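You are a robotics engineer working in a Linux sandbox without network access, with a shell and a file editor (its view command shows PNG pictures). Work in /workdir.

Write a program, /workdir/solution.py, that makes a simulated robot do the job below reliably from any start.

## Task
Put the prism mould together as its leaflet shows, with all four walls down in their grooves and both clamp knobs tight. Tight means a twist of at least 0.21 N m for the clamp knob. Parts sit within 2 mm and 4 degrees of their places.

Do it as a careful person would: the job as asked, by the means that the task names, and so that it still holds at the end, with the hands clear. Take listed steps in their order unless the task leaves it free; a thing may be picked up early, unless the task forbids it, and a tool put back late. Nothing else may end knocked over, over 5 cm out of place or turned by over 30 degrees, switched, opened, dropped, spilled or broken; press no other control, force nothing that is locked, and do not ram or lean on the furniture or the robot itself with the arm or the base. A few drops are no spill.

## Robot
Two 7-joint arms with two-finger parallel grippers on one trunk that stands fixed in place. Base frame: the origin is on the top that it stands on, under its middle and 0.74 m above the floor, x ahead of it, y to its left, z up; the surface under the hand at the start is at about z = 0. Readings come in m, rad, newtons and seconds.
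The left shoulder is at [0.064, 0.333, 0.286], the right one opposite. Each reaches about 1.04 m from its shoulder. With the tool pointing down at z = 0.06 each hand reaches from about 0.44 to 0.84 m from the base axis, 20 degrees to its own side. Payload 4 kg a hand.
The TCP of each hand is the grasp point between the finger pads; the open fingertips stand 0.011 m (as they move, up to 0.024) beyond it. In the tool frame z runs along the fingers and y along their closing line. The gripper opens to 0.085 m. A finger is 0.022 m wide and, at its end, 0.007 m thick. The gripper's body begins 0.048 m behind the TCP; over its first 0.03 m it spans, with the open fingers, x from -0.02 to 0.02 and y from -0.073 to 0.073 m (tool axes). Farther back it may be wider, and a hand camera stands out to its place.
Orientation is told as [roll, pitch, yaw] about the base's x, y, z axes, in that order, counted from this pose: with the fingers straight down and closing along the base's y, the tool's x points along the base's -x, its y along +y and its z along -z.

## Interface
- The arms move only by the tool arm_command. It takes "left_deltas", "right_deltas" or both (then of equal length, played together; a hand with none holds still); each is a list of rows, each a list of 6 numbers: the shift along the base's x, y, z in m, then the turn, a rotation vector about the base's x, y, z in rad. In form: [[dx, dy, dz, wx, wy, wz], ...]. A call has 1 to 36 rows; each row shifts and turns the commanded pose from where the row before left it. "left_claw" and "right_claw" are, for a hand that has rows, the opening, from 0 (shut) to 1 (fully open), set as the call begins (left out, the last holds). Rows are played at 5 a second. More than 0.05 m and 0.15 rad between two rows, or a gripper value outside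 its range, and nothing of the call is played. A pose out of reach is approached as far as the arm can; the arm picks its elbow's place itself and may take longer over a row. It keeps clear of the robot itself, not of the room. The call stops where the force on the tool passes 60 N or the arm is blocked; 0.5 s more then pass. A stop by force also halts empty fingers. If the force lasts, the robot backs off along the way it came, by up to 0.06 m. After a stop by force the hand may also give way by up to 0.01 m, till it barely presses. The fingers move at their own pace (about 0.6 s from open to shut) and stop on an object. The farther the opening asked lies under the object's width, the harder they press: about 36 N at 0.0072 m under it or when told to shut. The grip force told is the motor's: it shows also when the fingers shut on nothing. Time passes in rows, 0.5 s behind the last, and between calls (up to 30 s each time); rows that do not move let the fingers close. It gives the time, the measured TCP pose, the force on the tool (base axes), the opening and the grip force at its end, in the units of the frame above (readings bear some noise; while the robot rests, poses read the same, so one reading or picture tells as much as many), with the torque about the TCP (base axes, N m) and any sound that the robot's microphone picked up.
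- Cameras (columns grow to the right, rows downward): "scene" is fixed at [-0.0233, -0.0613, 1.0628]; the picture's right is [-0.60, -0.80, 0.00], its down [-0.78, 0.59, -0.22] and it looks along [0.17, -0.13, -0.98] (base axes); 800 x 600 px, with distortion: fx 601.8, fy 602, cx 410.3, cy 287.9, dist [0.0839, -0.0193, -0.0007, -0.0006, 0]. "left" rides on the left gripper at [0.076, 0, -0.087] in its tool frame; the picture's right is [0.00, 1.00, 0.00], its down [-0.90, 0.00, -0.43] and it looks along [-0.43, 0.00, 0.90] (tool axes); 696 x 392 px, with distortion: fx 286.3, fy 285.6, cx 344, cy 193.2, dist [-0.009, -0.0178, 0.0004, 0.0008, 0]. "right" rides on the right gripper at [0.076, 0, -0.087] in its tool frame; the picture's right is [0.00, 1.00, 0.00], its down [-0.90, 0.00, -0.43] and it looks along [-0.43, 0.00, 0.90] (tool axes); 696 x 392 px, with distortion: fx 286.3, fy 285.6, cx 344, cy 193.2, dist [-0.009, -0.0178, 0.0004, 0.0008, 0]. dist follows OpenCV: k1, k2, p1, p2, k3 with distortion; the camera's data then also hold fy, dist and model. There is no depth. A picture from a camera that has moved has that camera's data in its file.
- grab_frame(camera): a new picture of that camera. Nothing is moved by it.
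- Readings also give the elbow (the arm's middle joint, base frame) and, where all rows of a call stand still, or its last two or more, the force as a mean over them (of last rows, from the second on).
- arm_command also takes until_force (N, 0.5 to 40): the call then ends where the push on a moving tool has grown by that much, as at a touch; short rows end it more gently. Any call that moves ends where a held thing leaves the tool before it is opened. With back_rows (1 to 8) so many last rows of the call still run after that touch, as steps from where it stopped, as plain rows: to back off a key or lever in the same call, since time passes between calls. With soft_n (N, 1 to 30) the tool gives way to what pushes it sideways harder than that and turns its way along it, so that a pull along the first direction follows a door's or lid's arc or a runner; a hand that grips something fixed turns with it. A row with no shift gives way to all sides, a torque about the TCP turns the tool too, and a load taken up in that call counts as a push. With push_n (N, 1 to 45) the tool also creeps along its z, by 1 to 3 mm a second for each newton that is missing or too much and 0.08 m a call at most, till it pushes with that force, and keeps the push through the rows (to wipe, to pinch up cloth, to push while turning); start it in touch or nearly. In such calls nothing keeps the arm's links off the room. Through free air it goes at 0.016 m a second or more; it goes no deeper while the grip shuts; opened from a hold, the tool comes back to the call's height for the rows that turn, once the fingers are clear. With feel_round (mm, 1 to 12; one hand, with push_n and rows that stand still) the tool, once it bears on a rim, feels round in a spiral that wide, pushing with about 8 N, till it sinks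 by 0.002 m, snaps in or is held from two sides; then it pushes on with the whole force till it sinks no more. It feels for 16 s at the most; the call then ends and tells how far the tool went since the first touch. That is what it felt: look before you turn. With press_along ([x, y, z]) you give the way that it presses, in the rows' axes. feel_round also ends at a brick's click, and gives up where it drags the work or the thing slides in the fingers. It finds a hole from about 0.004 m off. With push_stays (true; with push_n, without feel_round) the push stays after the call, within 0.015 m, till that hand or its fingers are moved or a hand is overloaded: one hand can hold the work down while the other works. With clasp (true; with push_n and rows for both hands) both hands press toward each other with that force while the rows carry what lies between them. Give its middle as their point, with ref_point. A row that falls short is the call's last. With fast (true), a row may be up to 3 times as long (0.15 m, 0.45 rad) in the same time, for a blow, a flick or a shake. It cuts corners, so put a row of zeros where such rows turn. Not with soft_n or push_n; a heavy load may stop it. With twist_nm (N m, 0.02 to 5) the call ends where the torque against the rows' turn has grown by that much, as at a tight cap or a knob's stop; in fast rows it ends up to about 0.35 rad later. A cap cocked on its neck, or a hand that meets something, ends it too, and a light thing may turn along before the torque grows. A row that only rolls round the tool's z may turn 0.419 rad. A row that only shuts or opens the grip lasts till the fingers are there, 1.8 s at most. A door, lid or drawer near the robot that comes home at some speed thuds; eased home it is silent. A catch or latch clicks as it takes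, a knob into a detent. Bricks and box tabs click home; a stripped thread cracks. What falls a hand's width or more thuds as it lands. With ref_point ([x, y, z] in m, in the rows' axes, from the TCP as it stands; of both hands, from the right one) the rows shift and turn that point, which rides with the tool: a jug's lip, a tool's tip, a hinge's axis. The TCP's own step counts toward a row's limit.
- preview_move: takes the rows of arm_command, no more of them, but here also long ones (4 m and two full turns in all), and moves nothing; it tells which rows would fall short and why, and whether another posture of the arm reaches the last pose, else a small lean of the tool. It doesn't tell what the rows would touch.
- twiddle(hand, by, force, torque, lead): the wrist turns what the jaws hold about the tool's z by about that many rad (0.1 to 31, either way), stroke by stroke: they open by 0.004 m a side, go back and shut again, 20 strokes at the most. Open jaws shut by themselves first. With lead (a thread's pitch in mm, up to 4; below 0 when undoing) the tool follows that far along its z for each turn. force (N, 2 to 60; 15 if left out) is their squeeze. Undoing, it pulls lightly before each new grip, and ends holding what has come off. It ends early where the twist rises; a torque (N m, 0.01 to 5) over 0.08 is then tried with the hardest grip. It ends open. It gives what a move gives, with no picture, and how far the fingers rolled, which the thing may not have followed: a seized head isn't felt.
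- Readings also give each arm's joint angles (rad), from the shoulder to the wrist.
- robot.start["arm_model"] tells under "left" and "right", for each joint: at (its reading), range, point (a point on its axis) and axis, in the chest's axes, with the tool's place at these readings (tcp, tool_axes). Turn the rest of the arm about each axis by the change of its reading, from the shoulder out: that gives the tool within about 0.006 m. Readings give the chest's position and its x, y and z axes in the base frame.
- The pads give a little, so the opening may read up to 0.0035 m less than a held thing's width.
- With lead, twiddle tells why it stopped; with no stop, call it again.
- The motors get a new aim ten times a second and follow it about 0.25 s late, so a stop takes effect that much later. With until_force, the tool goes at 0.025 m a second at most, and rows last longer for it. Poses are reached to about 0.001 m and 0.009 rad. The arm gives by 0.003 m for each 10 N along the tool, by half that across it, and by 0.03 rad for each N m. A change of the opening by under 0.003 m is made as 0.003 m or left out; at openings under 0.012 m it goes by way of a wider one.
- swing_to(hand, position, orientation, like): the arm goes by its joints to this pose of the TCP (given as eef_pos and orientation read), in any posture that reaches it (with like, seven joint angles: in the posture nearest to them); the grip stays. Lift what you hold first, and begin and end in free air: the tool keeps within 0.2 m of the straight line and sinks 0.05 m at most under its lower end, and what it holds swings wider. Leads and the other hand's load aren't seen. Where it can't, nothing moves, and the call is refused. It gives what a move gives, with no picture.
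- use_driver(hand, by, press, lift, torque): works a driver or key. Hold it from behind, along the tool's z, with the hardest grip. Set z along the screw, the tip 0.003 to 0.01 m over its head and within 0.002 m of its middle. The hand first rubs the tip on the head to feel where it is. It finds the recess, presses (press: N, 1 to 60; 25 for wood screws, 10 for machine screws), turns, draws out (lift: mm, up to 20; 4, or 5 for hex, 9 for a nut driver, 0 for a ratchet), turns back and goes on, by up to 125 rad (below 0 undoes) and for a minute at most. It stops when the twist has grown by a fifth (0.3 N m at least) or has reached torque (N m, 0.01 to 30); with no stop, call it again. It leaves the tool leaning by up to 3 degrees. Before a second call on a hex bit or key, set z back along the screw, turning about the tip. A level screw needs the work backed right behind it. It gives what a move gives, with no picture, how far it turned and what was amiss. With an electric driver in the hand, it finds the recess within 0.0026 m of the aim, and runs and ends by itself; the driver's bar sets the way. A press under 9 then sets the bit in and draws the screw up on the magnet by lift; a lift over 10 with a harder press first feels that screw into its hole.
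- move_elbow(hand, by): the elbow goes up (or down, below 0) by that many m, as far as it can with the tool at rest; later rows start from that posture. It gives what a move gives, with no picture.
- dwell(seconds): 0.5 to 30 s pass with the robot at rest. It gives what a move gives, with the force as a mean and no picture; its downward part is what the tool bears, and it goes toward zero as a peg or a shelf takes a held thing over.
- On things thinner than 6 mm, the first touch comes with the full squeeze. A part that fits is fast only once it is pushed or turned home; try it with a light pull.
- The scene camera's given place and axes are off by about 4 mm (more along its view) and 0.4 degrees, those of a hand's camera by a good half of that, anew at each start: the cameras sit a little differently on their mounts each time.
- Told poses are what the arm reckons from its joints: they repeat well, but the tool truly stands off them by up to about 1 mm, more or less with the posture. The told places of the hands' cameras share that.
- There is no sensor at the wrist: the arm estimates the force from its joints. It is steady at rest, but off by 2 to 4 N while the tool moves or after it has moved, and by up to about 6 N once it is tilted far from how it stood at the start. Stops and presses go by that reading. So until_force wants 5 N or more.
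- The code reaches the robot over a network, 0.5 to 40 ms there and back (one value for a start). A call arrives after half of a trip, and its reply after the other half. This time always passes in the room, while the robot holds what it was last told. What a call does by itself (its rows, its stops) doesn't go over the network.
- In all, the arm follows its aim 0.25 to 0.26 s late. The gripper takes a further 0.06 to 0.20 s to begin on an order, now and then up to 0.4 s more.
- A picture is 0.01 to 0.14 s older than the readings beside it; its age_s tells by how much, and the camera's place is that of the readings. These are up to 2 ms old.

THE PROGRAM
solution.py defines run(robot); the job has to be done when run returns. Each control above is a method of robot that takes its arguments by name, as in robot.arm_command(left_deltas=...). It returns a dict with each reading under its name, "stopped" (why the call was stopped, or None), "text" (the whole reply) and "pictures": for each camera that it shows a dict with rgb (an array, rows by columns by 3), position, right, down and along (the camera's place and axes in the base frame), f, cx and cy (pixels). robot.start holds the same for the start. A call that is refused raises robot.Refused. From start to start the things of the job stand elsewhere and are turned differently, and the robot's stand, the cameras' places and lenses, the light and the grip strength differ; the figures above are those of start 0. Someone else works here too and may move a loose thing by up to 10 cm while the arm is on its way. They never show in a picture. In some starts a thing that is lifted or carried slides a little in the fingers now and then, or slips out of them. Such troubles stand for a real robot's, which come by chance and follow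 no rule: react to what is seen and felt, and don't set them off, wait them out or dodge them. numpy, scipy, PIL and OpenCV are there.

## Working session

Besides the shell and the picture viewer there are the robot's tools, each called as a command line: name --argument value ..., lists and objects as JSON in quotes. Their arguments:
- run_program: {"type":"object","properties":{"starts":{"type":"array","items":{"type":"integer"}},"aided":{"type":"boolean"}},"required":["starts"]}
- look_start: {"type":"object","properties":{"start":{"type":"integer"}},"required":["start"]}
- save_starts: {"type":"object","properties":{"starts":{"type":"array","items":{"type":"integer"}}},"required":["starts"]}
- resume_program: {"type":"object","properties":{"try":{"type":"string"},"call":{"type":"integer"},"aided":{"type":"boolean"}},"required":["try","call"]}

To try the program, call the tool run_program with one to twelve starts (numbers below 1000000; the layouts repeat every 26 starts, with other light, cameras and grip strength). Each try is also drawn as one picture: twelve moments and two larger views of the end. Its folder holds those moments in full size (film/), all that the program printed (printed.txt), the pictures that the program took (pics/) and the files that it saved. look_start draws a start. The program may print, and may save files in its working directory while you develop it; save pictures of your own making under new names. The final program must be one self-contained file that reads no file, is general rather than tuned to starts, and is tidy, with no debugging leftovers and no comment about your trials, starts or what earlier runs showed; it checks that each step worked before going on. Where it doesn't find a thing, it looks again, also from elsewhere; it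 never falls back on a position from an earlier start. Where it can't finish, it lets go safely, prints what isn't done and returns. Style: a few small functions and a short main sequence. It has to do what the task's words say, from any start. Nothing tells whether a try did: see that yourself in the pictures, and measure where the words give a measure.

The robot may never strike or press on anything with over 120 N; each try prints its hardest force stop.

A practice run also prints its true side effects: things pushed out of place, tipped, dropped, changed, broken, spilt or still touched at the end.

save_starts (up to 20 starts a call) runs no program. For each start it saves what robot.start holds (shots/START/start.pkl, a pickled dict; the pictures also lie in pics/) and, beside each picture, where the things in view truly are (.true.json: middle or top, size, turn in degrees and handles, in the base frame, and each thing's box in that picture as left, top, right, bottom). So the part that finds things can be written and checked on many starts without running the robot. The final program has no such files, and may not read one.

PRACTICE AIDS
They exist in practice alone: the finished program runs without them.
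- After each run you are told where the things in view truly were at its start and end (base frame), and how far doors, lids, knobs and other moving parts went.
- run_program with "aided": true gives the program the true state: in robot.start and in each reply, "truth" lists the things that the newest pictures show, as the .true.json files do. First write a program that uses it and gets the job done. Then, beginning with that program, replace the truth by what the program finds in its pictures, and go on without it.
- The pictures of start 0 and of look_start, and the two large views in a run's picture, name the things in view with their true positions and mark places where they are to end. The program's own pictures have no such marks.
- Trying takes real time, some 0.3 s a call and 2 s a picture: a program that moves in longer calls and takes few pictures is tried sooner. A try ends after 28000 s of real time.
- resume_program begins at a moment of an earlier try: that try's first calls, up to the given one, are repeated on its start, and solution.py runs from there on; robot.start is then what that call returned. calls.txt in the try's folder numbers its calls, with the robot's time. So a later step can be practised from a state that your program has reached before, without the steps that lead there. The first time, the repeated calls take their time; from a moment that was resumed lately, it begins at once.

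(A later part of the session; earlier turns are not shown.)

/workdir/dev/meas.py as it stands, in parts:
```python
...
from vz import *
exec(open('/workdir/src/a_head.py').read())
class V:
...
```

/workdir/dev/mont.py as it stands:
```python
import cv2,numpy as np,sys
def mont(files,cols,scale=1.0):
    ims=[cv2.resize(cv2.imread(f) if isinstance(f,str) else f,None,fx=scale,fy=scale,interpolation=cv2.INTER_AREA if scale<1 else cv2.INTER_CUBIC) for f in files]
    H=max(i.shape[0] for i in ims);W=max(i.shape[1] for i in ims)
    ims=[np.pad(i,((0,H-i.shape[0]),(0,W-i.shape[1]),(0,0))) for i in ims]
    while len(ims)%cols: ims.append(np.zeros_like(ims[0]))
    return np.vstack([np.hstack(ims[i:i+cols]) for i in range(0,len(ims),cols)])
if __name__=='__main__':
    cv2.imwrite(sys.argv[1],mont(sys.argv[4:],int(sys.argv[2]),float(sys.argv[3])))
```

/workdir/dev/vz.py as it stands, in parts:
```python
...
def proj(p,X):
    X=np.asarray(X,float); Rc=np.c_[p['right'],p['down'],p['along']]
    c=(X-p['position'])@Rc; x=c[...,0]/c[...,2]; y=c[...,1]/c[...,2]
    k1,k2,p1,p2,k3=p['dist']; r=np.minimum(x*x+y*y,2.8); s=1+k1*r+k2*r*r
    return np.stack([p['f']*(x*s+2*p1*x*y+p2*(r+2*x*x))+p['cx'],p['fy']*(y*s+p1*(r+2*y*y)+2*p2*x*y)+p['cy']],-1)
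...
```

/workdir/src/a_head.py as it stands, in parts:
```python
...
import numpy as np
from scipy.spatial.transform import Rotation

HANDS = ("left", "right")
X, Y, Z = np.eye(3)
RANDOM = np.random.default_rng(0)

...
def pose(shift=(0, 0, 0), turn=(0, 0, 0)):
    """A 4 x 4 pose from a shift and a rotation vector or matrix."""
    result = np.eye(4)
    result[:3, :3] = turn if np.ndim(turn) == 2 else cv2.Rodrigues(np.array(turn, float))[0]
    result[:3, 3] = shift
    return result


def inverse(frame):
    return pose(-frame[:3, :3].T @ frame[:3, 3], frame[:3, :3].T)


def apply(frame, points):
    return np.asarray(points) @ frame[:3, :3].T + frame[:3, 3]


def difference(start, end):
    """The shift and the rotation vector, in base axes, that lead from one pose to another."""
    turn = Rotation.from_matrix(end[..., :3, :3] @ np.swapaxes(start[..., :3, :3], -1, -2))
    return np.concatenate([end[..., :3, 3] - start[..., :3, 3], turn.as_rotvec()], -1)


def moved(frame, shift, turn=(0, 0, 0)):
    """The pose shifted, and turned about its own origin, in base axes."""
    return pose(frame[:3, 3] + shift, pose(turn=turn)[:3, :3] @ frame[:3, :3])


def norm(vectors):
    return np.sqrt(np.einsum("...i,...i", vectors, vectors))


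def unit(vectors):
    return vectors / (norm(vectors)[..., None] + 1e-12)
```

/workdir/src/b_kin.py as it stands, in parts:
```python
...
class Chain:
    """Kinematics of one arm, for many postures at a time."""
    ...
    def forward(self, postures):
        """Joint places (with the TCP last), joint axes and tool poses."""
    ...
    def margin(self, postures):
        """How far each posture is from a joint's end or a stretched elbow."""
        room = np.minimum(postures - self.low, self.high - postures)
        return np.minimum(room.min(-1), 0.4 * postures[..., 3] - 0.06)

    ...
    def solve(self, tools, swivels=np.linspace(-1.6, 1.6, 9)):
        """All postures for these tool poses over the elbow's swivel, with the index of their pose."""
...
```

View /workdir/runs/003_start4/film.png

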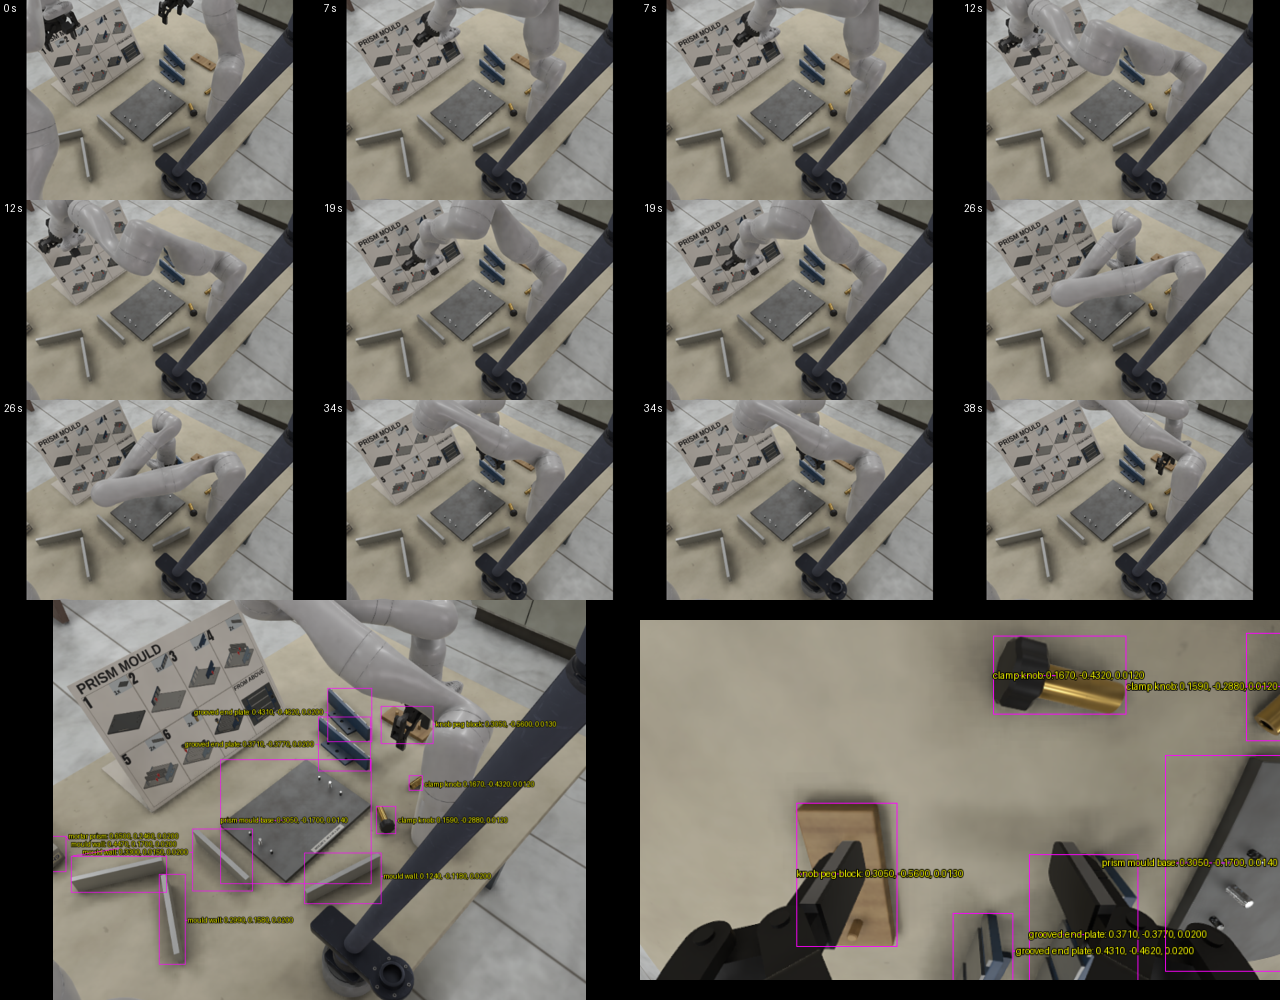

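```bash
cd /workdir && cat > src/c_space.py <<'E'


# ---------------------------------------------------------------- free space

def box(frame, low, high, radius=0.0):
    """A solid: a box grown by a radius, as rows of [axes, offset, half size, radius]."""
    low, high = np.array(low, float), np.array(high, float)
    return np.c_[inverse(frame @ pose((low + high) / 2))[:3], (high - low) / 2, [radius] * 3]


def rod(start, end, radius):
    span = np.subtract(end, start) + 1e-6
    return box(pose(start, unit(unit(span) + Z) * np.pi), 0 * Z, norm(span) * Z, radius)


def gaps(points, radii, solids, floor=-1.0):
    """The least gap between each set of balls and the solids or a level floor."""
    solids, gap = np.array(solids, np.float32), points[..., 2] - floor
    flat = points.reshape(-1, 3).astype(np.float32).T
    for solid in solids:
        outside = np.maximum(np.abs(solid[:, :3] @ flat + solid[:, 3:4]) - solid[:, 4:5], 0)
        gap = np.minimum(gap, (norm(outside.T) - solid[0, 5]).reshape(gap.shape))
    return (gap - radii).min(-1)


def screened(eyes, points, solids):
    """Whether a solid stands between the eye and each point."""
    sight = eyes - points
    hit = np.zeros(sight.shape[:-1], bool)
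    for solid in solids:
        start, way = points @ solid[:, :3].T + solid[:, 3], sight @ solid[:, :3].T + 1e-9
        middle, half = -start / way, (solid[:, 4] + solid[:, 5] - 1e-4) / np.abs(way)
        hit |= np.maximum((middle - half).max(-1), 0) < np.minimum((middle + half).min(-1), 1)
    return hit


MAST = [rod((0, 0, -0.05), (0, 0, 0.03), 0.054), rod((0, 0, 0.03), (0, 0, 0.085), 0.04),
        box(pose(), (-0.08, -0.028, 0.088), (0.073, 0.028, 0.122)),
        box(pose(), (-0.105, -0.025, 0.099), (-0.055, 0.025, 0.111), 0.012),
        rod((0, 0, 0.11), (-0.165, 0, 0.8), 0.022), rod((-0.15, -0.05, 0.87), (-0.15, 0.05, 0.87), 0.1)]


def fingertip(opening):
    """How far the fingertips stand beyond the TCP."""
    return 0.024 - 0.013 * (max(opening, 0) / OPEN) ** 2.4


def hand_balls(opening):
    """Balls (x, y, z, radius) in the tool frame that cover the fingers, the gripper and its camera."""
    tip, jaw = fingertip(opening), opening / 2
    side = [(x, jaw + 0.0035, tip - back, 0.004) for x in (-0.0075, 0, 0.0075) for back in (0.0035, 0.011, 0.019)]
    side += [(0, jaw + 0.006, tip - 0.031, 0.011), (0, jaw + 0.013, tip - 0.047, 0.016),
             (0, jaw + 0.017, tip - 0.06, 0.017), (0, jaw / 2 + 0.035, -0.056, 0.019), (0, 0.054, -0.077, 0.021),
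             (0, jaw / 2 + 0.012, -0.058, 0.02), (0.083, 0.012, -0.103, 0.028), (0.055, 0.024, -0.155, 0.028)]
    middle = [(0, 0, -0.09, 0.042), (0, 0, -0.12, 0.046), (0, 0, -0.155, 0.046), (0, 0, -0.19, 0.044),
              (0, 0, -0.23, 0.044), (0, 0, -0.27, 0.054), (-0.042, 0, -0.098, 0.025), (0.05, 0, -0.12, 0.026)]
    return np.vstack([side, np.multiply(side, [1, -1, 1, 1]), middle])


def link_balls(chain, postures):
    """Centres and radii of balls along the upper arm and the forearm."""
    shoulder, elbow, wrist = np.moveaxis(chain.forward(postures)[0][:, [1, 3, 5]], 1, 0)
    centres = np.concatenate([np.linspace(shoulder, elbow, 8, axis=1)[:, 3:], np.linspace(elbow, wrist, 7, axis=1)[:, 1:]], 1)
    return centres, np.array([0.056, 0.056, 0.06, 0.068, 0.075, 0.066, 0.056, 0.05, 0.048, 0.054, 0.06])
E
python3 - <<'E'
import re
p='/workdir/src/a_head.py'; s=open(p).read()
s=s.replace('''def apply(frame, points):
    return np.asarray(points) @ frame[:3, :3].T + frame[:3, 3]
''','''def apply(frames, points):
    """The points (n x 3) carried by one pose or by each of many."""
    return points @ frames[..., :3, :3].mT + frames[..., None, :3, 3]
''').replace('RANDOM =','OPEN = 0.085\nRANDOM =')
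open(p,'w').write(s)
E
cat > dev/t5.py <<'E'
import sys; sys.path.insert(0,'/workdir/dev')
from vz import *
for f in 'a_head b_kin c_space'.split(): exec(open(f'/workdir/src/{f}.py').read())
ims=[]
for s in (22,7,9,3):
    d=start(s); p=d['pictures']['scene']; im=cv2.resize(p['rgb'][...,::-1],None,fx=1.2,fy=1.2)
    for h in HANDS:
        C=Chain(d['arm_model'][h],d['chest position']); q=np.array(d[h+'_joint angles']); T=C.forward(q)[2][0]
        B=hand_balls(.085); c,r=link_balls(C,q)
        b=C.points[0]*[1,1,0]
        c=np.vstack([c[0],apply(T,B[:,:3]),b+.286*Z,b+.22*Z,b+.1*Z]); r=np.r_[r,B[:,3],.075,.062,.047]
        for ci,ri in zip(c,r):
            u=proj(p,ci)*1.2; cv2.circle(im,tuple((u*8).astype(int)),int(8*1.2*ri*p['f']/((ci-p['position'])@p['along'])),(0,0,255),1,cv2.LINE_AA,3)
    ims.append(im)
cv2.imwrite('/workdir/dev/m1.png',mont(ims,2)); print(C.points)
E
python3 dev/t5.py
```

```text
[[ 0.0602 -0.33    0.1574]
 [ 0.0603 -0.3354  0.2857]
 [ 0.0602 -0.3418  0.4961]
 [ 0.0602 -0.3354  0.7065]
 [ 0.0602 -0.329   0.9149]
 [ 0.0603 -0.3288  1.0208]
 [ 0.0603 -0.3286  1.1883]
 [ 0.0604 -0.3286  1.3303]]
```

View /workdir/dev/m1.png

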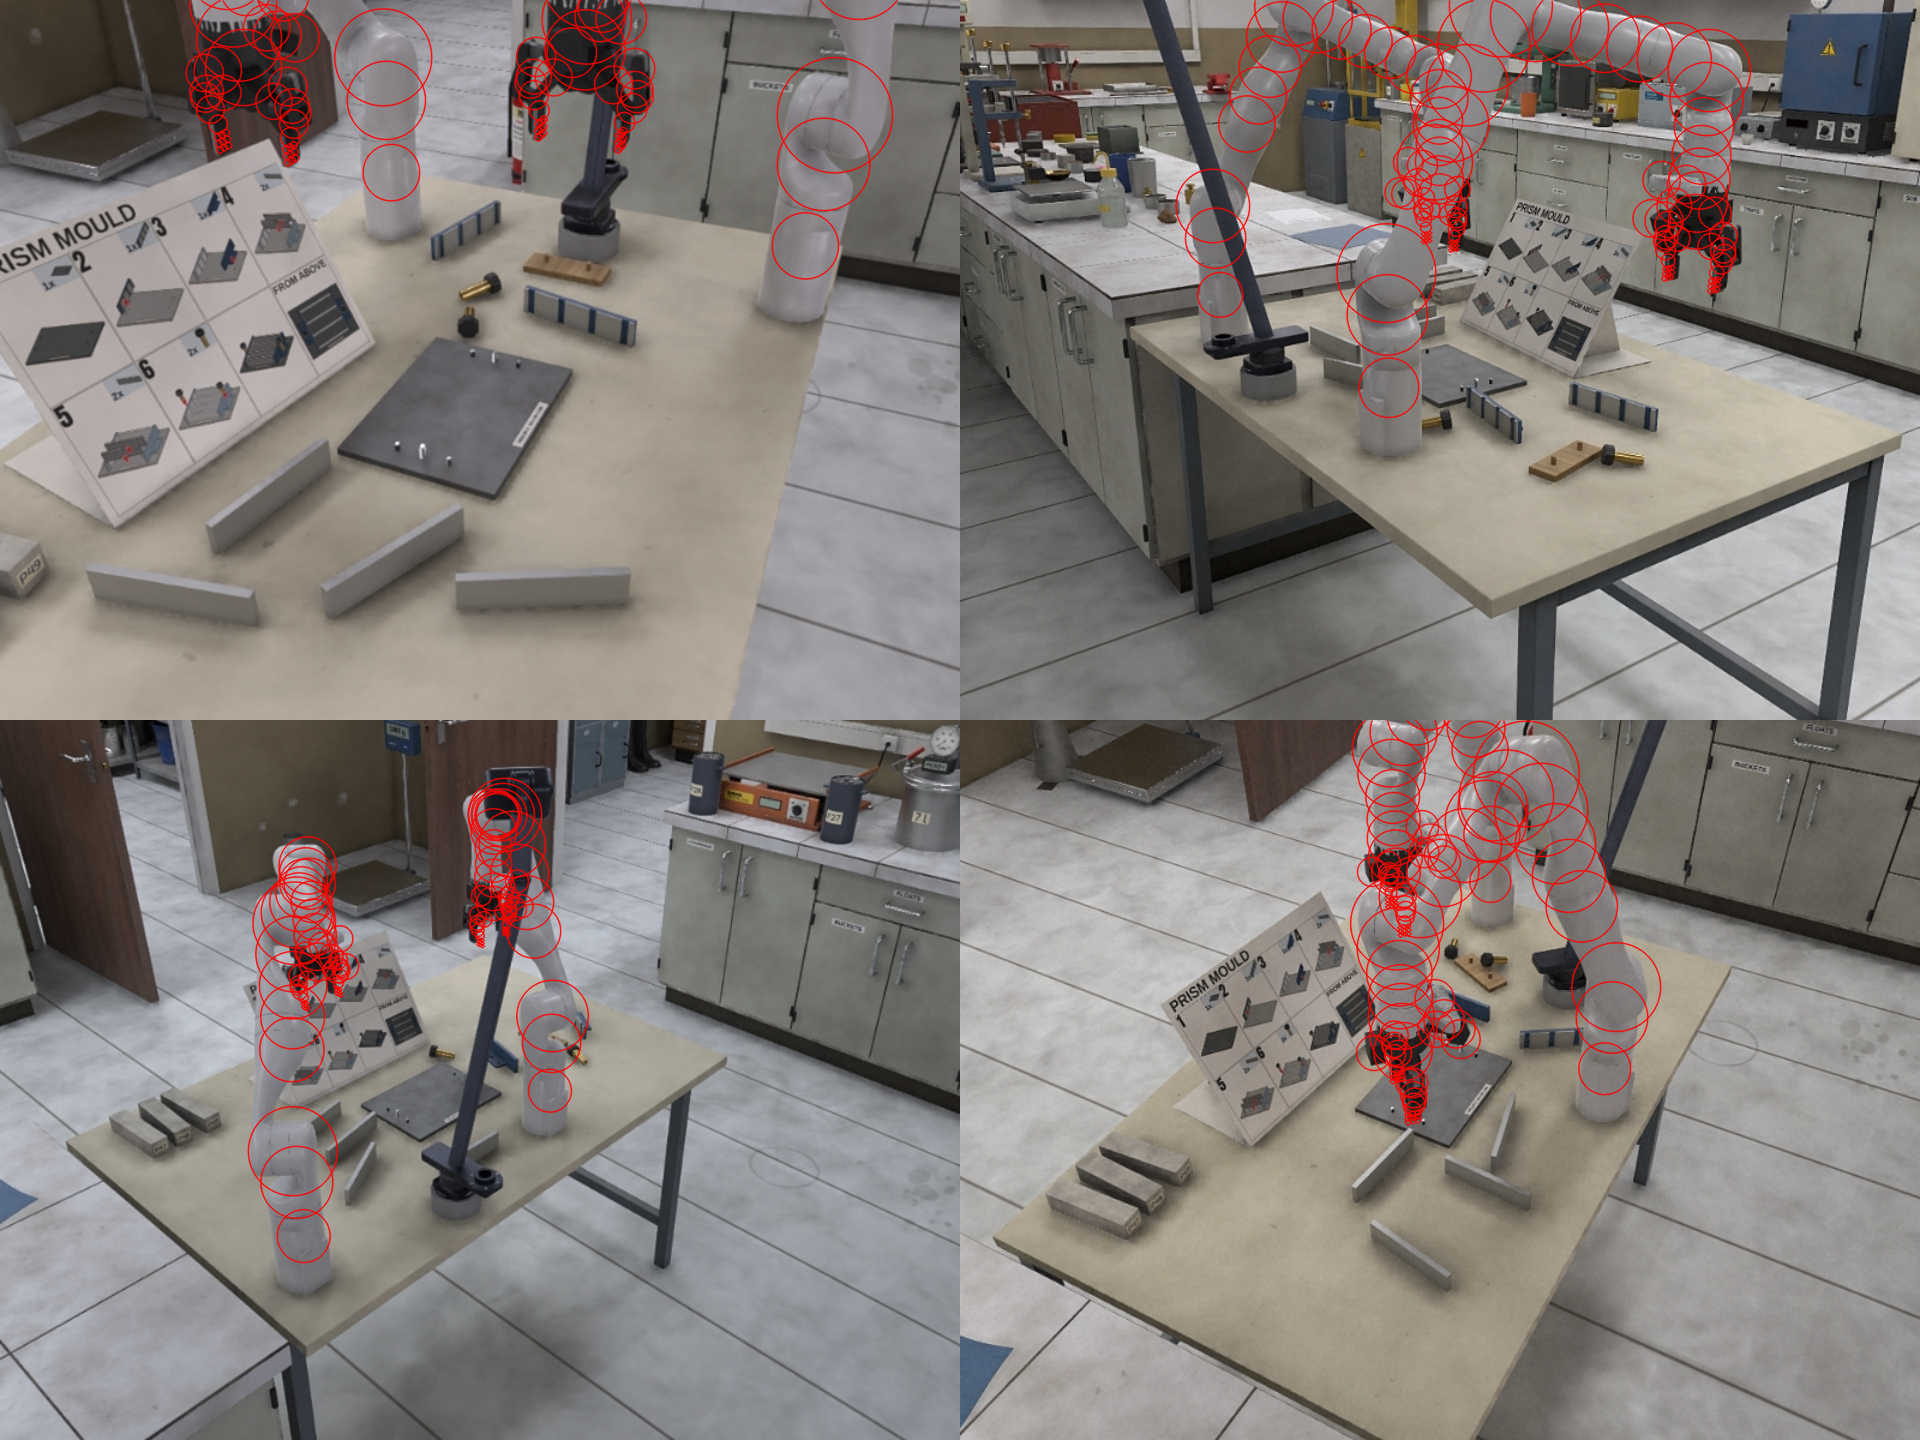

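```bash
cd /workdir
cat > src/f_arm.py <<'E'


# ---------------------------------------------------------------- one arm

DOWN = np.diag([-1.0, 1.0, -1.0])


class Setback(Exception):
    """A step did not work out and has to be taken up anew."""


class Arm:
    """One arm with its gripper and camera. `aim` is the pose that the robot was last told."""

    def __init__(self, cell, name):
        self.cell, self.name = cell, name
        self.chain = Chain(cell.reply["arm_model"][name], cell.reply["chest position"])
        self.aim, self.opening, self.load = self.tool, OPEN, None
        picture = cell.reply["pictures"][name]
        self.lens, self.camera = Lens(picture), inverse(self.tool) @ camera_pose(picture)
        self.mount_error = np.zeros(6)
        self.foot = self.chain.points[0] * [1, 1, 0]
        self.rest = np.array([-1.3 * np.sign(self.foot[1]), 0.05, 0, 1.55, 0, 1.4, 0])

    def read(self, reading):
        return np.array(self.cell.reply[f"{self.name}_{reading}"])

    @property
    def tool(self):
        return pose(self.read("eef_pos"), Rotation.from_euler("xyz", self.read("orientation")).as_matrix() @ DOWN)

    @property
    def posture(self):
        return self.read("joint angles")

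    @property
    def other(self):
        return next(arm for arm in self.cell.arms if arm is not self)

    @property
    def balls(self):
        return self.load.balls if self.load else hand_balls(self.opening)

    def solids(self, posture):
        """The arm in this posture, as an obstacle for the other one."""
        places, _, tool = (part[0] for part in self.chain.forward(posture))
        return [rod(places[1], places[3], 0.07), rod(places[3], places[5], 0.06),
                box(tool, (0, 0, -0.3), (0, 0, -0.095), 0.047), box(tool, (-0.06, -0.04, -0.17), (0.105, 0.04, -0.08)),
                box(tool, (-0.02, -0.072, -0.095), (0.02, 0.072, -0.04)), box(tool, (-0.013, -0.045, -0.04), (0.013, 0.045, 0.02))]

    def clearance(self, postures, balls, solids, floor):
        """For each posture, the least gap between the arm with these hand balls and anything else."""
        links, radii = link_balls(self.chain, postures)
        hand = apply(self.chain.forward(postures)[2], balls[:, :3])
        itself = (norm(hand[:, :, None] - links[:, None, :3]) - balls[:, 3:] - radii[:3]).min((1, 2))
        return np.min([gaps(hand, balls[:, 3], solids, floor), gaps(links, radii, solids, 0.1) - 0.01, itself], 0)

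    def call(self, control, **arguments):
        try:
            self.cell.reply = getattr(self.cell.robot, control)(**arguments)
        except self.cell.robot.Refused as refusal:
            raise Setback(f"the {self.name} arm refused a move: {refusal}") from None
        return self.cell.reply["stopped"]

    def swing(self, posture):
        target = self.chain.forward(posture)[2][0]
        stopped = self.call("swing_to", hand=self.name, position=target[:3, 3].tolist(), like=posture.tolist(),
                            orientation=Rotation.from_matrix(target[:3, :3] @ DOWN).as_euler("xyz").tolist())
        self.aim = self.tool if stopped else target
        if stopped:
            raise Setback(f"the {self.name} arm was stopped: {stopped}")

    def travel(self, goal):
        """Go to a posture by a way that keeps clear of everything known."""
        solids = self.cell.solids() + self.other.solids(self.other.posture)
        way = route(self.chain, self.posture, goal, lambda postures: self.clearance(postures, self.balls, solids, self.cell.floor))
        if way is None:
            raise Setback(f"no free way for the {self.name} arm")
        for posture in way:
            self.swing(posture)

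    def park(self):
        if np.abs(self.posture - self.rest)[:6].max() > 0.05:
            self.travel(np.r_[self.rest[:6], np.clip(self.posture[6], -1.5, 1.5)])

    def move(self, target, step=0.02, opening=None, touch=None):
        """Go straight to a pose; with `touch`, only till that force is felt. Tells whether it was."""
        change = difference(self.aim, target)
        count = int(np.clip(np.ceil(max(norm(change[:3]) / step, norm(change[3:]) / 0.1)), 1, 35))
        arguments = {f"{self.name}_deltas": [(change / count).tolist()] * count}
        if opening is not None:
            self.opening = opening
            arguments[f"{self.name}_claw"] = opening / OPEN
        stopped = self.call("arm_command", **arguments, **({"until_force": touch} if touch else {}))
        way = unit(change[:3])
        self.aim = moved(target, way * (way @ (self.tool - target)[:3, 3])) if stopped else target
        if stopped and "as much as was asked" not in stopped:
            self.aim = self.tool
            raise Setback(f"the {self.name} arm was stopped: {stopped}")
        return bool(stopped)
E
cat >> src/c_space.py <<'E'


def route(chain, start, goal, clearance):
    """Postures that lead from start to goal in short free swings (a lazy random road map), or None."""
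    ends = np.array([start, goal])
    at_ends = clearance(ends) - 0.002

    def free(postures):
        return clearance(postures) >= np.minimum((at_ends + 0.03 * cdist(postures, ends)).min(1), 0.02)

    def steps(a, b, size):
        return np.linspace(a, b, int(np.abs(b - a) @ JOINT_REACH / size) + 2)[1:]

    for count, spread in ((30, 0.2), (80, 0.35), (200, 0.6), (400, 1.0)):
        share = np.clip(RANDOM.uniform(-0.2, 1.2, (count, 1)) + RANDOM.normal(0, spread / 2, (count, 7)), 0, 1)
        nodes = start + share * (goal - start) + RANDOM.normal([0, -0.5, 0, 0, 0, 0, 0], 1, (count, 7)) * RANDOM.uniform(0, spread, (count, 1))
        nodes = np.vstack([ends, nodes[free(nodes) & (chain.margin(nodes) > 0.05)]])
        cost = cdist(nodes, nodes, "minkowski", p=3) + 0.1
        for _ in range(count):
            before, way = dijkstra(cost, indices=1, return_predecessors=True)[1], [0]
            while before[way[-1]] >= 0:
                way.append(before[way[-1]])
            legs = list(itertools.pairwise(way))
            barred = next((leg for leg in legs if not free(steps(*nodes[list(leg)], 0.025)).all()), None)
            if legs and not barred:
                return np.vstack([steps(*nodes[list(leg)], 1.6) for leg in legs])
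            if not legs:
                break
            cost[barred] = cost[barred[::-1]] = np.inf
    return None
E
sed -i 's/^from scipy.spatial.transform import Rotation/from scipy.sparse.csgraph import dijkstra\nfrom scipy.spatial.distance import cdist\nfrom scipy.spatial.transform import Rotation/' src/a_head.py
sed -i 's/^def fingertip(opening):/JOINT_REACH = np.array([0.8, 0.8, 0.5, 0.5, 0.3, 0.3, 0.1])\n\n\ndef fingertip(opening):/' src/c_space.py
cat > dev/e8.py <<'E'

def camera_pose(picture):
    return pose(picture["position"], Rotation.from_matrix(np.c_[picture["right"], picture["down"], picture["along"]]).as_matrix())
class Lens:
    def __init__(self, picture):
        self.focal, self.centre = np.array([picture["f"], picture["fy"]]), np.array([picture["cx"], picture["cy"]])
import pickle,time
class Cell:
    def __init__(s,robot):
        s.robot=robot; s.reply=robot.start; s.arms=[Arm(s,h) for h in HANDS]; s.floor=0.28
    def solids(s): return MAST+[r for a in s.arms for r in (rod(a.foot,a.foot+.2*Z,.047),rod(a.foot+.26*Z,a.foot+.286*Z,.072))]
def run(robot):
    c=Cell(robot); shots=[]
    P=np.stack(np.meshgrid(np.arange(-.15,.95,.05),np.arange(-.8,.7,.05),[.02]),-1).reshape(-1,3)
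    P=P[(np.minimum(*[norm(P-a.foot) for a in c.arms])<0.9)&(gaps(P[:,None],0,c.solids())>0.01)]
    need=np.ones(len(P))
    def seen(C):
        l=(P-C[:,None,:3,3])@C[:,:3,:3]; x,y=l[...,0]/l[...,2],l[...,1]/l[...,2]
        return ((l[...,2]>0)&(abs(x)<1.1)&(y>-.6)&(y<.2)&~screened(C[:,None,:3,3],P,c.solids()))*np.clip(1.6-1.3*norm(l),0,.8)
    def shot(a):
        r=robot.grab_frame(camera=a); shots.append(dict(hand=a,pic=r['pictures'][a],truth=r.get('truth'),reply={k:v for k,v in c.reply.items() if k not in('pictures','truth')}))
    for a in c.arms: a.move(moved(a.aim,(0.36-a.aim[2,3])*Z),0.04)
    for a in c.arms[::-1]:
        a.other.park()
        for i in range(4):
            t0=time.process_time(); n=500
            w=need*(norm(P-a.foot)<norm(P-a.other.foot)+0.1)
            aim=P[RANDOM.choice(len(P),n,p=w/w.sum())]
            R=(Rotation.from_rotvec(RANDOM.normal(0,.3,(n,3))*[1,1,0])*Rotation.from_euler('xz',np.c_[[np.pi-.2]*n,RANDOM.uniform(0,7,n)])).as_matrix()
            C=np.tile(np.eye(4),(n,1,1)); C[:,:3,:3]=R; C[:,:3,3]=aim-R@[0,-.1,.5]
            q,k=a.chain.solve(C@inverse(a.camera),np.array([-.4,0,.4]))
            ok=(a.clearance(q,a.balls,c.solids()+a.other.solids(a.other.posture),c.floor)>0.03)&(a.chain.margin(q)>.1); q,k=q[ok],k[ok]
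            S=seen(C); g=(S@w)[k]/(5+abs(q-a.posture).max(1)); j=g.argmax()
            try: a.travel(q[j])
            except Setback as e: print(e,q[j]); continue
            need*=1-S[k[j]]; shot(a.name); print(a.name,c.reply['time'],round(need.mean(),2),len(q),np.round(q[j],2),'err',abs(q[j]-a.posture).max().round(3),round(time.process_time()-t0,2))
    a.park(); shot('scene')
    pickle.dump(dict(start={k:v for k,v in robot.start.items() if k!='pictures'},shots=shots),open('shots.pkl','wb'))
E
cat src/a_head.py src/b_kin.py src/c_space.py src/f_arm.py dev/e8.py > solution.py
```

```text
(no output)
```

run_program --starts '[0,1,7,13]' --aided true

```text
start 0: the program ran to its end; ended at 54 s after 29 calls; force stops 0; side effects: none; picture: runs/014_start0/film.png
truly, at the start (base frame, m): grooved end plate middle [0.248, -0.346, 0.02], turned 94.0 degrees; grooved end plate middle [0.14, -0.672, 0.02], turned -80.0 degrees; mould wall middle [0.228, -0.011, 0.02], turned 1.0 degrees; mould wall middle [0.37, 0.069, 0.02], turned 112.0 degrees; mould wall middle [0.236, 0.12, 0.02], turned -86.0 degrees; mould wall middle [0.148, 0.122, 0.02], turned 92.0 degrees; clamp knob middle [0.32, -0.427, 0.012], turned -8.0 degrees; prism mould base middle [0.255, -0.17, 0.014], turned -90.0 degrees; prism mould leaflet middle [0.567, -0.251, 0.133], turned -99.0 degrees; knob peg block middle [0.18, -0.459, 0.013], turned -85.0 degrees; mortar prism middle [0.6, 0.246, 0.02], turned -85.0 degrees
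truly, at the end (base frame, m): grooved end plate middle [0.248, -0.346, 0.02], turned 94.0 degrees; grooved end plate middle [0.14, -0.672, 0.02], turned -80.0 degrees; mould wall middle [0.228, -0.011, 0.02], turned 1.0 degrees; mould wall middle [0.37, 0.069, 0.02], turned 112.0 degrees; mould wall middle [0.236, 0.12, 0.02], turned -86.0 degrees; mould wall middle [0.148, 0.122, 0.02], turned 92.0 degrees; clamp knob middle [0.32, -0.427, 0.012], turned -8.0 degrees; clamp knob middle [0.101, -0.416, 0.012], turned 117.0 degrees; prism mould base middle [0.255, -0.17, 0.014], turned -90.0 degrees
right 11.6 0.77 1279 [ 0.   -0.37  0.54  1.88 -0.04  1.35 -2.12] err 0.024 0.37
right 14.3 0.65 1364 [-0.52 -0.29  0.9   1.69  0.    1.64 -2.61] err 0.029 0.39
right 19.1 0.54 1250 [-1.15 -0.32  0.68  1.74  0.23  1.89 -1.31] err 0.013 0.39
right 24.8 0.45 1094 [-0.35  0.58 -0.62  0.95  0.3   1.23 -0.1 ] err 0.05 0.38
left 34.0 0.3 1132 [-1.53  0.69 -0.57  1.01 -0.28  1.86  2.1 ] err 0.006 0.41
left 39.3 0.22 1104 [-0.21 -0.35  0.51  1.71  0.06  1.71  2.85] err 0.047 0.41
left 43.6 0.16 964 [ 0.42  0.4   0.8   1.25 -0.66  1.91  2.05] err 0.042 0.4
left 49.8 0.13 1088 [-1.09  0.19  1.48  1.56 -0.14  1.85  0.62] err 0.046 0.44

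start 1: the program ran to its end; ended at 52 s after 28 calls; force stops 0; side effects: none; picture: runs/014_start1/film.png
truly, at the start (base frame, m): grooved end plate middle [0.163, -0.085, 0.02], turned -140.0 degrees; grooved end plate middle [0.146, -0.16, 0.02], turned -137.0 degrees; mould wall middle [0.431, 0.363, 0.02], turned -154.0 degrees; mould wall middle [0.177, 0.381, 0.02], turned 101.0 degrees; mould wall middle [0.444, 0.28, 0.02], turned -125.0 degrees; mould wall middle [0.649, 0.214, 0.02], turned -22.0 degrees; clamp knob middle [0.034, 0.103, 0.012], turned 177.0 degrees; clamp knob middle [0.082, -0.231, 0.012], turned -34.0 degrees; prism mould leaflet middle [0.484, -0.04, 0.133], turned -133.0 degrees; prism mould base middle [0.272, 0.124, 0.014], turned -135.0 degrees
truly, at the end (base frame, m): grooved end plate middle [0.163, -0.085, 0.02], turned -140.0 degrees; grooved end plate middle [0.146, -0.16, 0.02], turned -137.0 degrees; mould wall middle [0.431, 0.363, 0.02], turned -154.0 degrees; mould wall middle [0.177, 0.381, 0.02], turned 101.0 degrees; mould wall middle [0.444, 0.28, 0.02], turned -125.0 degrees; mould wall middle [0.649, 0.214, 0.02], turned -22.0 degrees; clamp knob middle [0.034, 0.103, 0.012], turned 177.0 degrees; clamp knob middle [0.082, -0.231, 0.012], turned -34.0 degrees; prism mould base middle [0.272, 0.124, 0.014], turned -135.0 degrees; prism mould leaflet middle [0.484, -0.04, 0.133], turned -133.0 degrees
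right 9.4 0.79 1285 [ 0.98 -0.32  0.68  1.75  0.36  1.52  2.3 ] err 0.024 0.44
right 13.3 0.64 1272 [ 0.7   0.28  1.07  1.45 -0.61  1.87  2.3 ] err 0.054 0.39
right 16.6 0.55 1307 [-0.06 -0.28  0.88  1.61  0.14  1.79  2.61] err 0.036 0.4
right 23.4 0.48 1169 [ 0.45  0.33  1.06  1.68 -0.91  0.88  0.87] err 0.031 0.37
left 31.9 0.3 1062 [-0.73  0.38 -0.88  1.15  0.49  1.77 -1.34] err 0.075 0.41
left 34.8 0.22 1044 [-0.8  -0.19 -1.24  1.51 -0.07  1.84 -1.93] err 0.011 0.38
left 41.3 0.17 1027 [ 0.37  0.59  0.58  0.87  0.13  1.9  -1.45] err 0.009 0.4
left 47.6 0.14 946 [-0.77 -0.23  1.46  1.5   0.24  1.8  -0.92] err 0.024 0.42

start 7: the program ran to its end; ended at 64 s after 32 calls; force stops 0; side effects: none; picture: runs/014_start7/film.png
truly, at the start (base frame, m): grooved end plate middle [0.44, -0.447, 0.02], turned 10.0 degrees; grooved end plate middle [0.254, -0.36, 0.02], turned -9.0 degrees; mould wall middle [0.149, -0.073, 0.02], turned -68.0 degrees; mould wall middle [0.375, 0.09, 0.02], turned 6.0 degrees; mould wall middle [0.41, 0.178, 0.02], turned -178.0 degrees; mould wall middle [0.199, 0.114, 0.02], turned -85.0 degrees; clamp knob middle [0.309, -0.595, 0.012], turned -108.0 degrees; clamp knob middle [0.146, -0.316, 0.012], turned -138.0 degrees; prism mould base middle [0.305, -0.12, 0.014], turned -90.0 degrees; prism mould leaflet middle [0.608, -0.076, 0.133], turned -95.0 degrees; knob peg block middle [0.24, -0.545, 0.013], turned -76.0 degrees
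truly, at the end (base frame, m): grooved end plate middle [0.44, -0.447, 0.02], turned 10.0 degrees; grooved end plate middle [0.254, -0.36, 0.02], turned -9.0 degrees; mould wall middle [0.149, -0.073, 0.02], turned -68.0 degrees; mould wall middle [0.375, 0.09, 0.02], turned 6.0 degrees; mould wall middle [0.41, 0.178, 0.02], turned -178.0 degrees; mould wall middle [0.199, 0.114, 0.02], turned -85.0 degrees; clamp knob middle [0.309, -0.595, 0.012], turned -108.0 degrees; clamp knob middle [0.146, -0.316, 0.012], turned -138.0 degrees; prism mould base middle [0.305, -0.12, 0.014], turned -90.0 degrees
right 12.9 0.77 1285 [-0.87 -0.27  0.01  1.87 -0.29  1.42 -1.75] err 0.014 0.39
right 18.0 0.64 1367 [-1.55  0.38 -0.88  1.16  0.19  1.69 -0.68] err 0.076 0.41
right 23.3 0.52 1190 [-1.37  0.31 -2.52  1.69  0.17  1.53  0.76] err 0.12 0.39
right 28.7 0.48 1270 [-2.05  0.33 -1.14  1.35  0.27  1.88  0.96] err 0.062 0.38
left 43.8 0.3 1089 [-0.4   0.44 -0.74  1.    0.25  1.8   1.27] err 0.008 0.42
left 50.2 0.21 1158 [-2.04 -0.13 -0.    1.64 -0.04  1.78 -0.29] err 0.037 0.41
left 56.3 0.17 905 [-1.12  0.3  -1.34  1.46  0.02  1.34  1.14] err 0.027 0.39
left 61.6 0.14 1071 [-1.99  0.32  0.    1.22 -0.12  1.87  0.01] err 0.042 0.41

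start 13: the program ran to its end; ended at 55 s after 28 calls; force stops 0; side effects: none; picture: runs/014_start13/film.png
truly, at the start (base frame, m): grooved end plate middle [0.261, -0.378, 0.02], turned -158.0 degrees; grooved end plate middle [0.456, -0.212, 0.02], turned -54.0 degrees; mould wall middle [0.157, -0.181, 0.02], turned 138.0 degrees; mould wall middle [-0.104, -0.024, 0.02], turned 129.0 degrees; mould wall middle [0.054, -0.23, 0.02], turned 133.0 degrees; mould wall middle [0.147, 0.285, 0.02], turned 27.0 degrees; clamp knob middle [0.614, -0.348, 0.012], turned -168.0 degrees; clamp knob middle [0.484, -0.304, 0.012], turned -60.0 degrees; knob peg block middle [0.506, -0.357, 0.013], turned -45.0 degrees; prism mould leaflet middle [0.451, 0.138, 0.133], turned -39.0 degrees; prism mould base middle [0.23, -0.081, 0.014], turned -45.0 degrees
truly, at the end (base frame, m): grooved end plate middle [0.261, -0.378, 0.02], turned -158.0 degrees; grooved end plate middle [0.456, -0.212, 0.02], turned -54.0 degrees; mould wall middle [0.157, -0.181, 0.02], turned 138.0 degrees; mould wall middle [-0.104, -0.024, 0.02], turned 129.0 degrees; mould wall middle [0.054, -0.23, 0.02], turned 133.0 degrees; mould wall middle [0.147, 0.285, 0.02], turned 27.0 degrees; clamp knob middle [0.614, -0.348, 0.012], turned -168.0 degrees; clamp knob middle [0.484, -0.304, 0.012], turned -60.0 degrees; mortar prism middle [0.092, 0.544, 0.02], turned -42.0 degrees; prism mould base middle [0.23, -0.081, 0.014], turned -45.0 degrees; mortar prism middle [0.136, 0.501, 0.02], turned -47.0 degrees; prism mould leaflet middle [0.451, 0.138, 0.133], turned -39.0 degrees; mortar prism middle [0.18, 0.457, 0.02], turned -40.0 degrees
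right 11.1 0.79 1286 [-0.5  -0.29 -0.66  1.76  0.02  1.44  2.91] err 0.075 0.42
right 13.8 0.68 1302 [-0.84 -0.06  0.01  1.59 -0.1   1.89  2.94] err 0.038 0.36
right 18.9 0.59 1211 [-0.02 -0.38 -0.37  1.75 -0.27  1.63  1.54] err 0.036 0.39
right 24.7 0.51 1130 [-1.28  0.46 -0.72  1.    0.14  1.77  2.84] err 0.016 0.37
left 36.5 0.35 1131 [-0.88  0.19  0.    1.33 -0.21  1.87  2.24] err 0.057 0.38
left 38.4 0.24 976 [-0.66  0.28  0.    1.41 -0.5   1.73  2.09] err 0.035 0.39
left 44.6 0.17 974 [-2.03  0.22  1.32  1.52 -0.1   1.84  0.61] err 0.014 0.41
left 51.5 0.13 905 [-0.32  0.32  0.    1.21 -0.28  1.31  0.35] err 0.028 0.4
```

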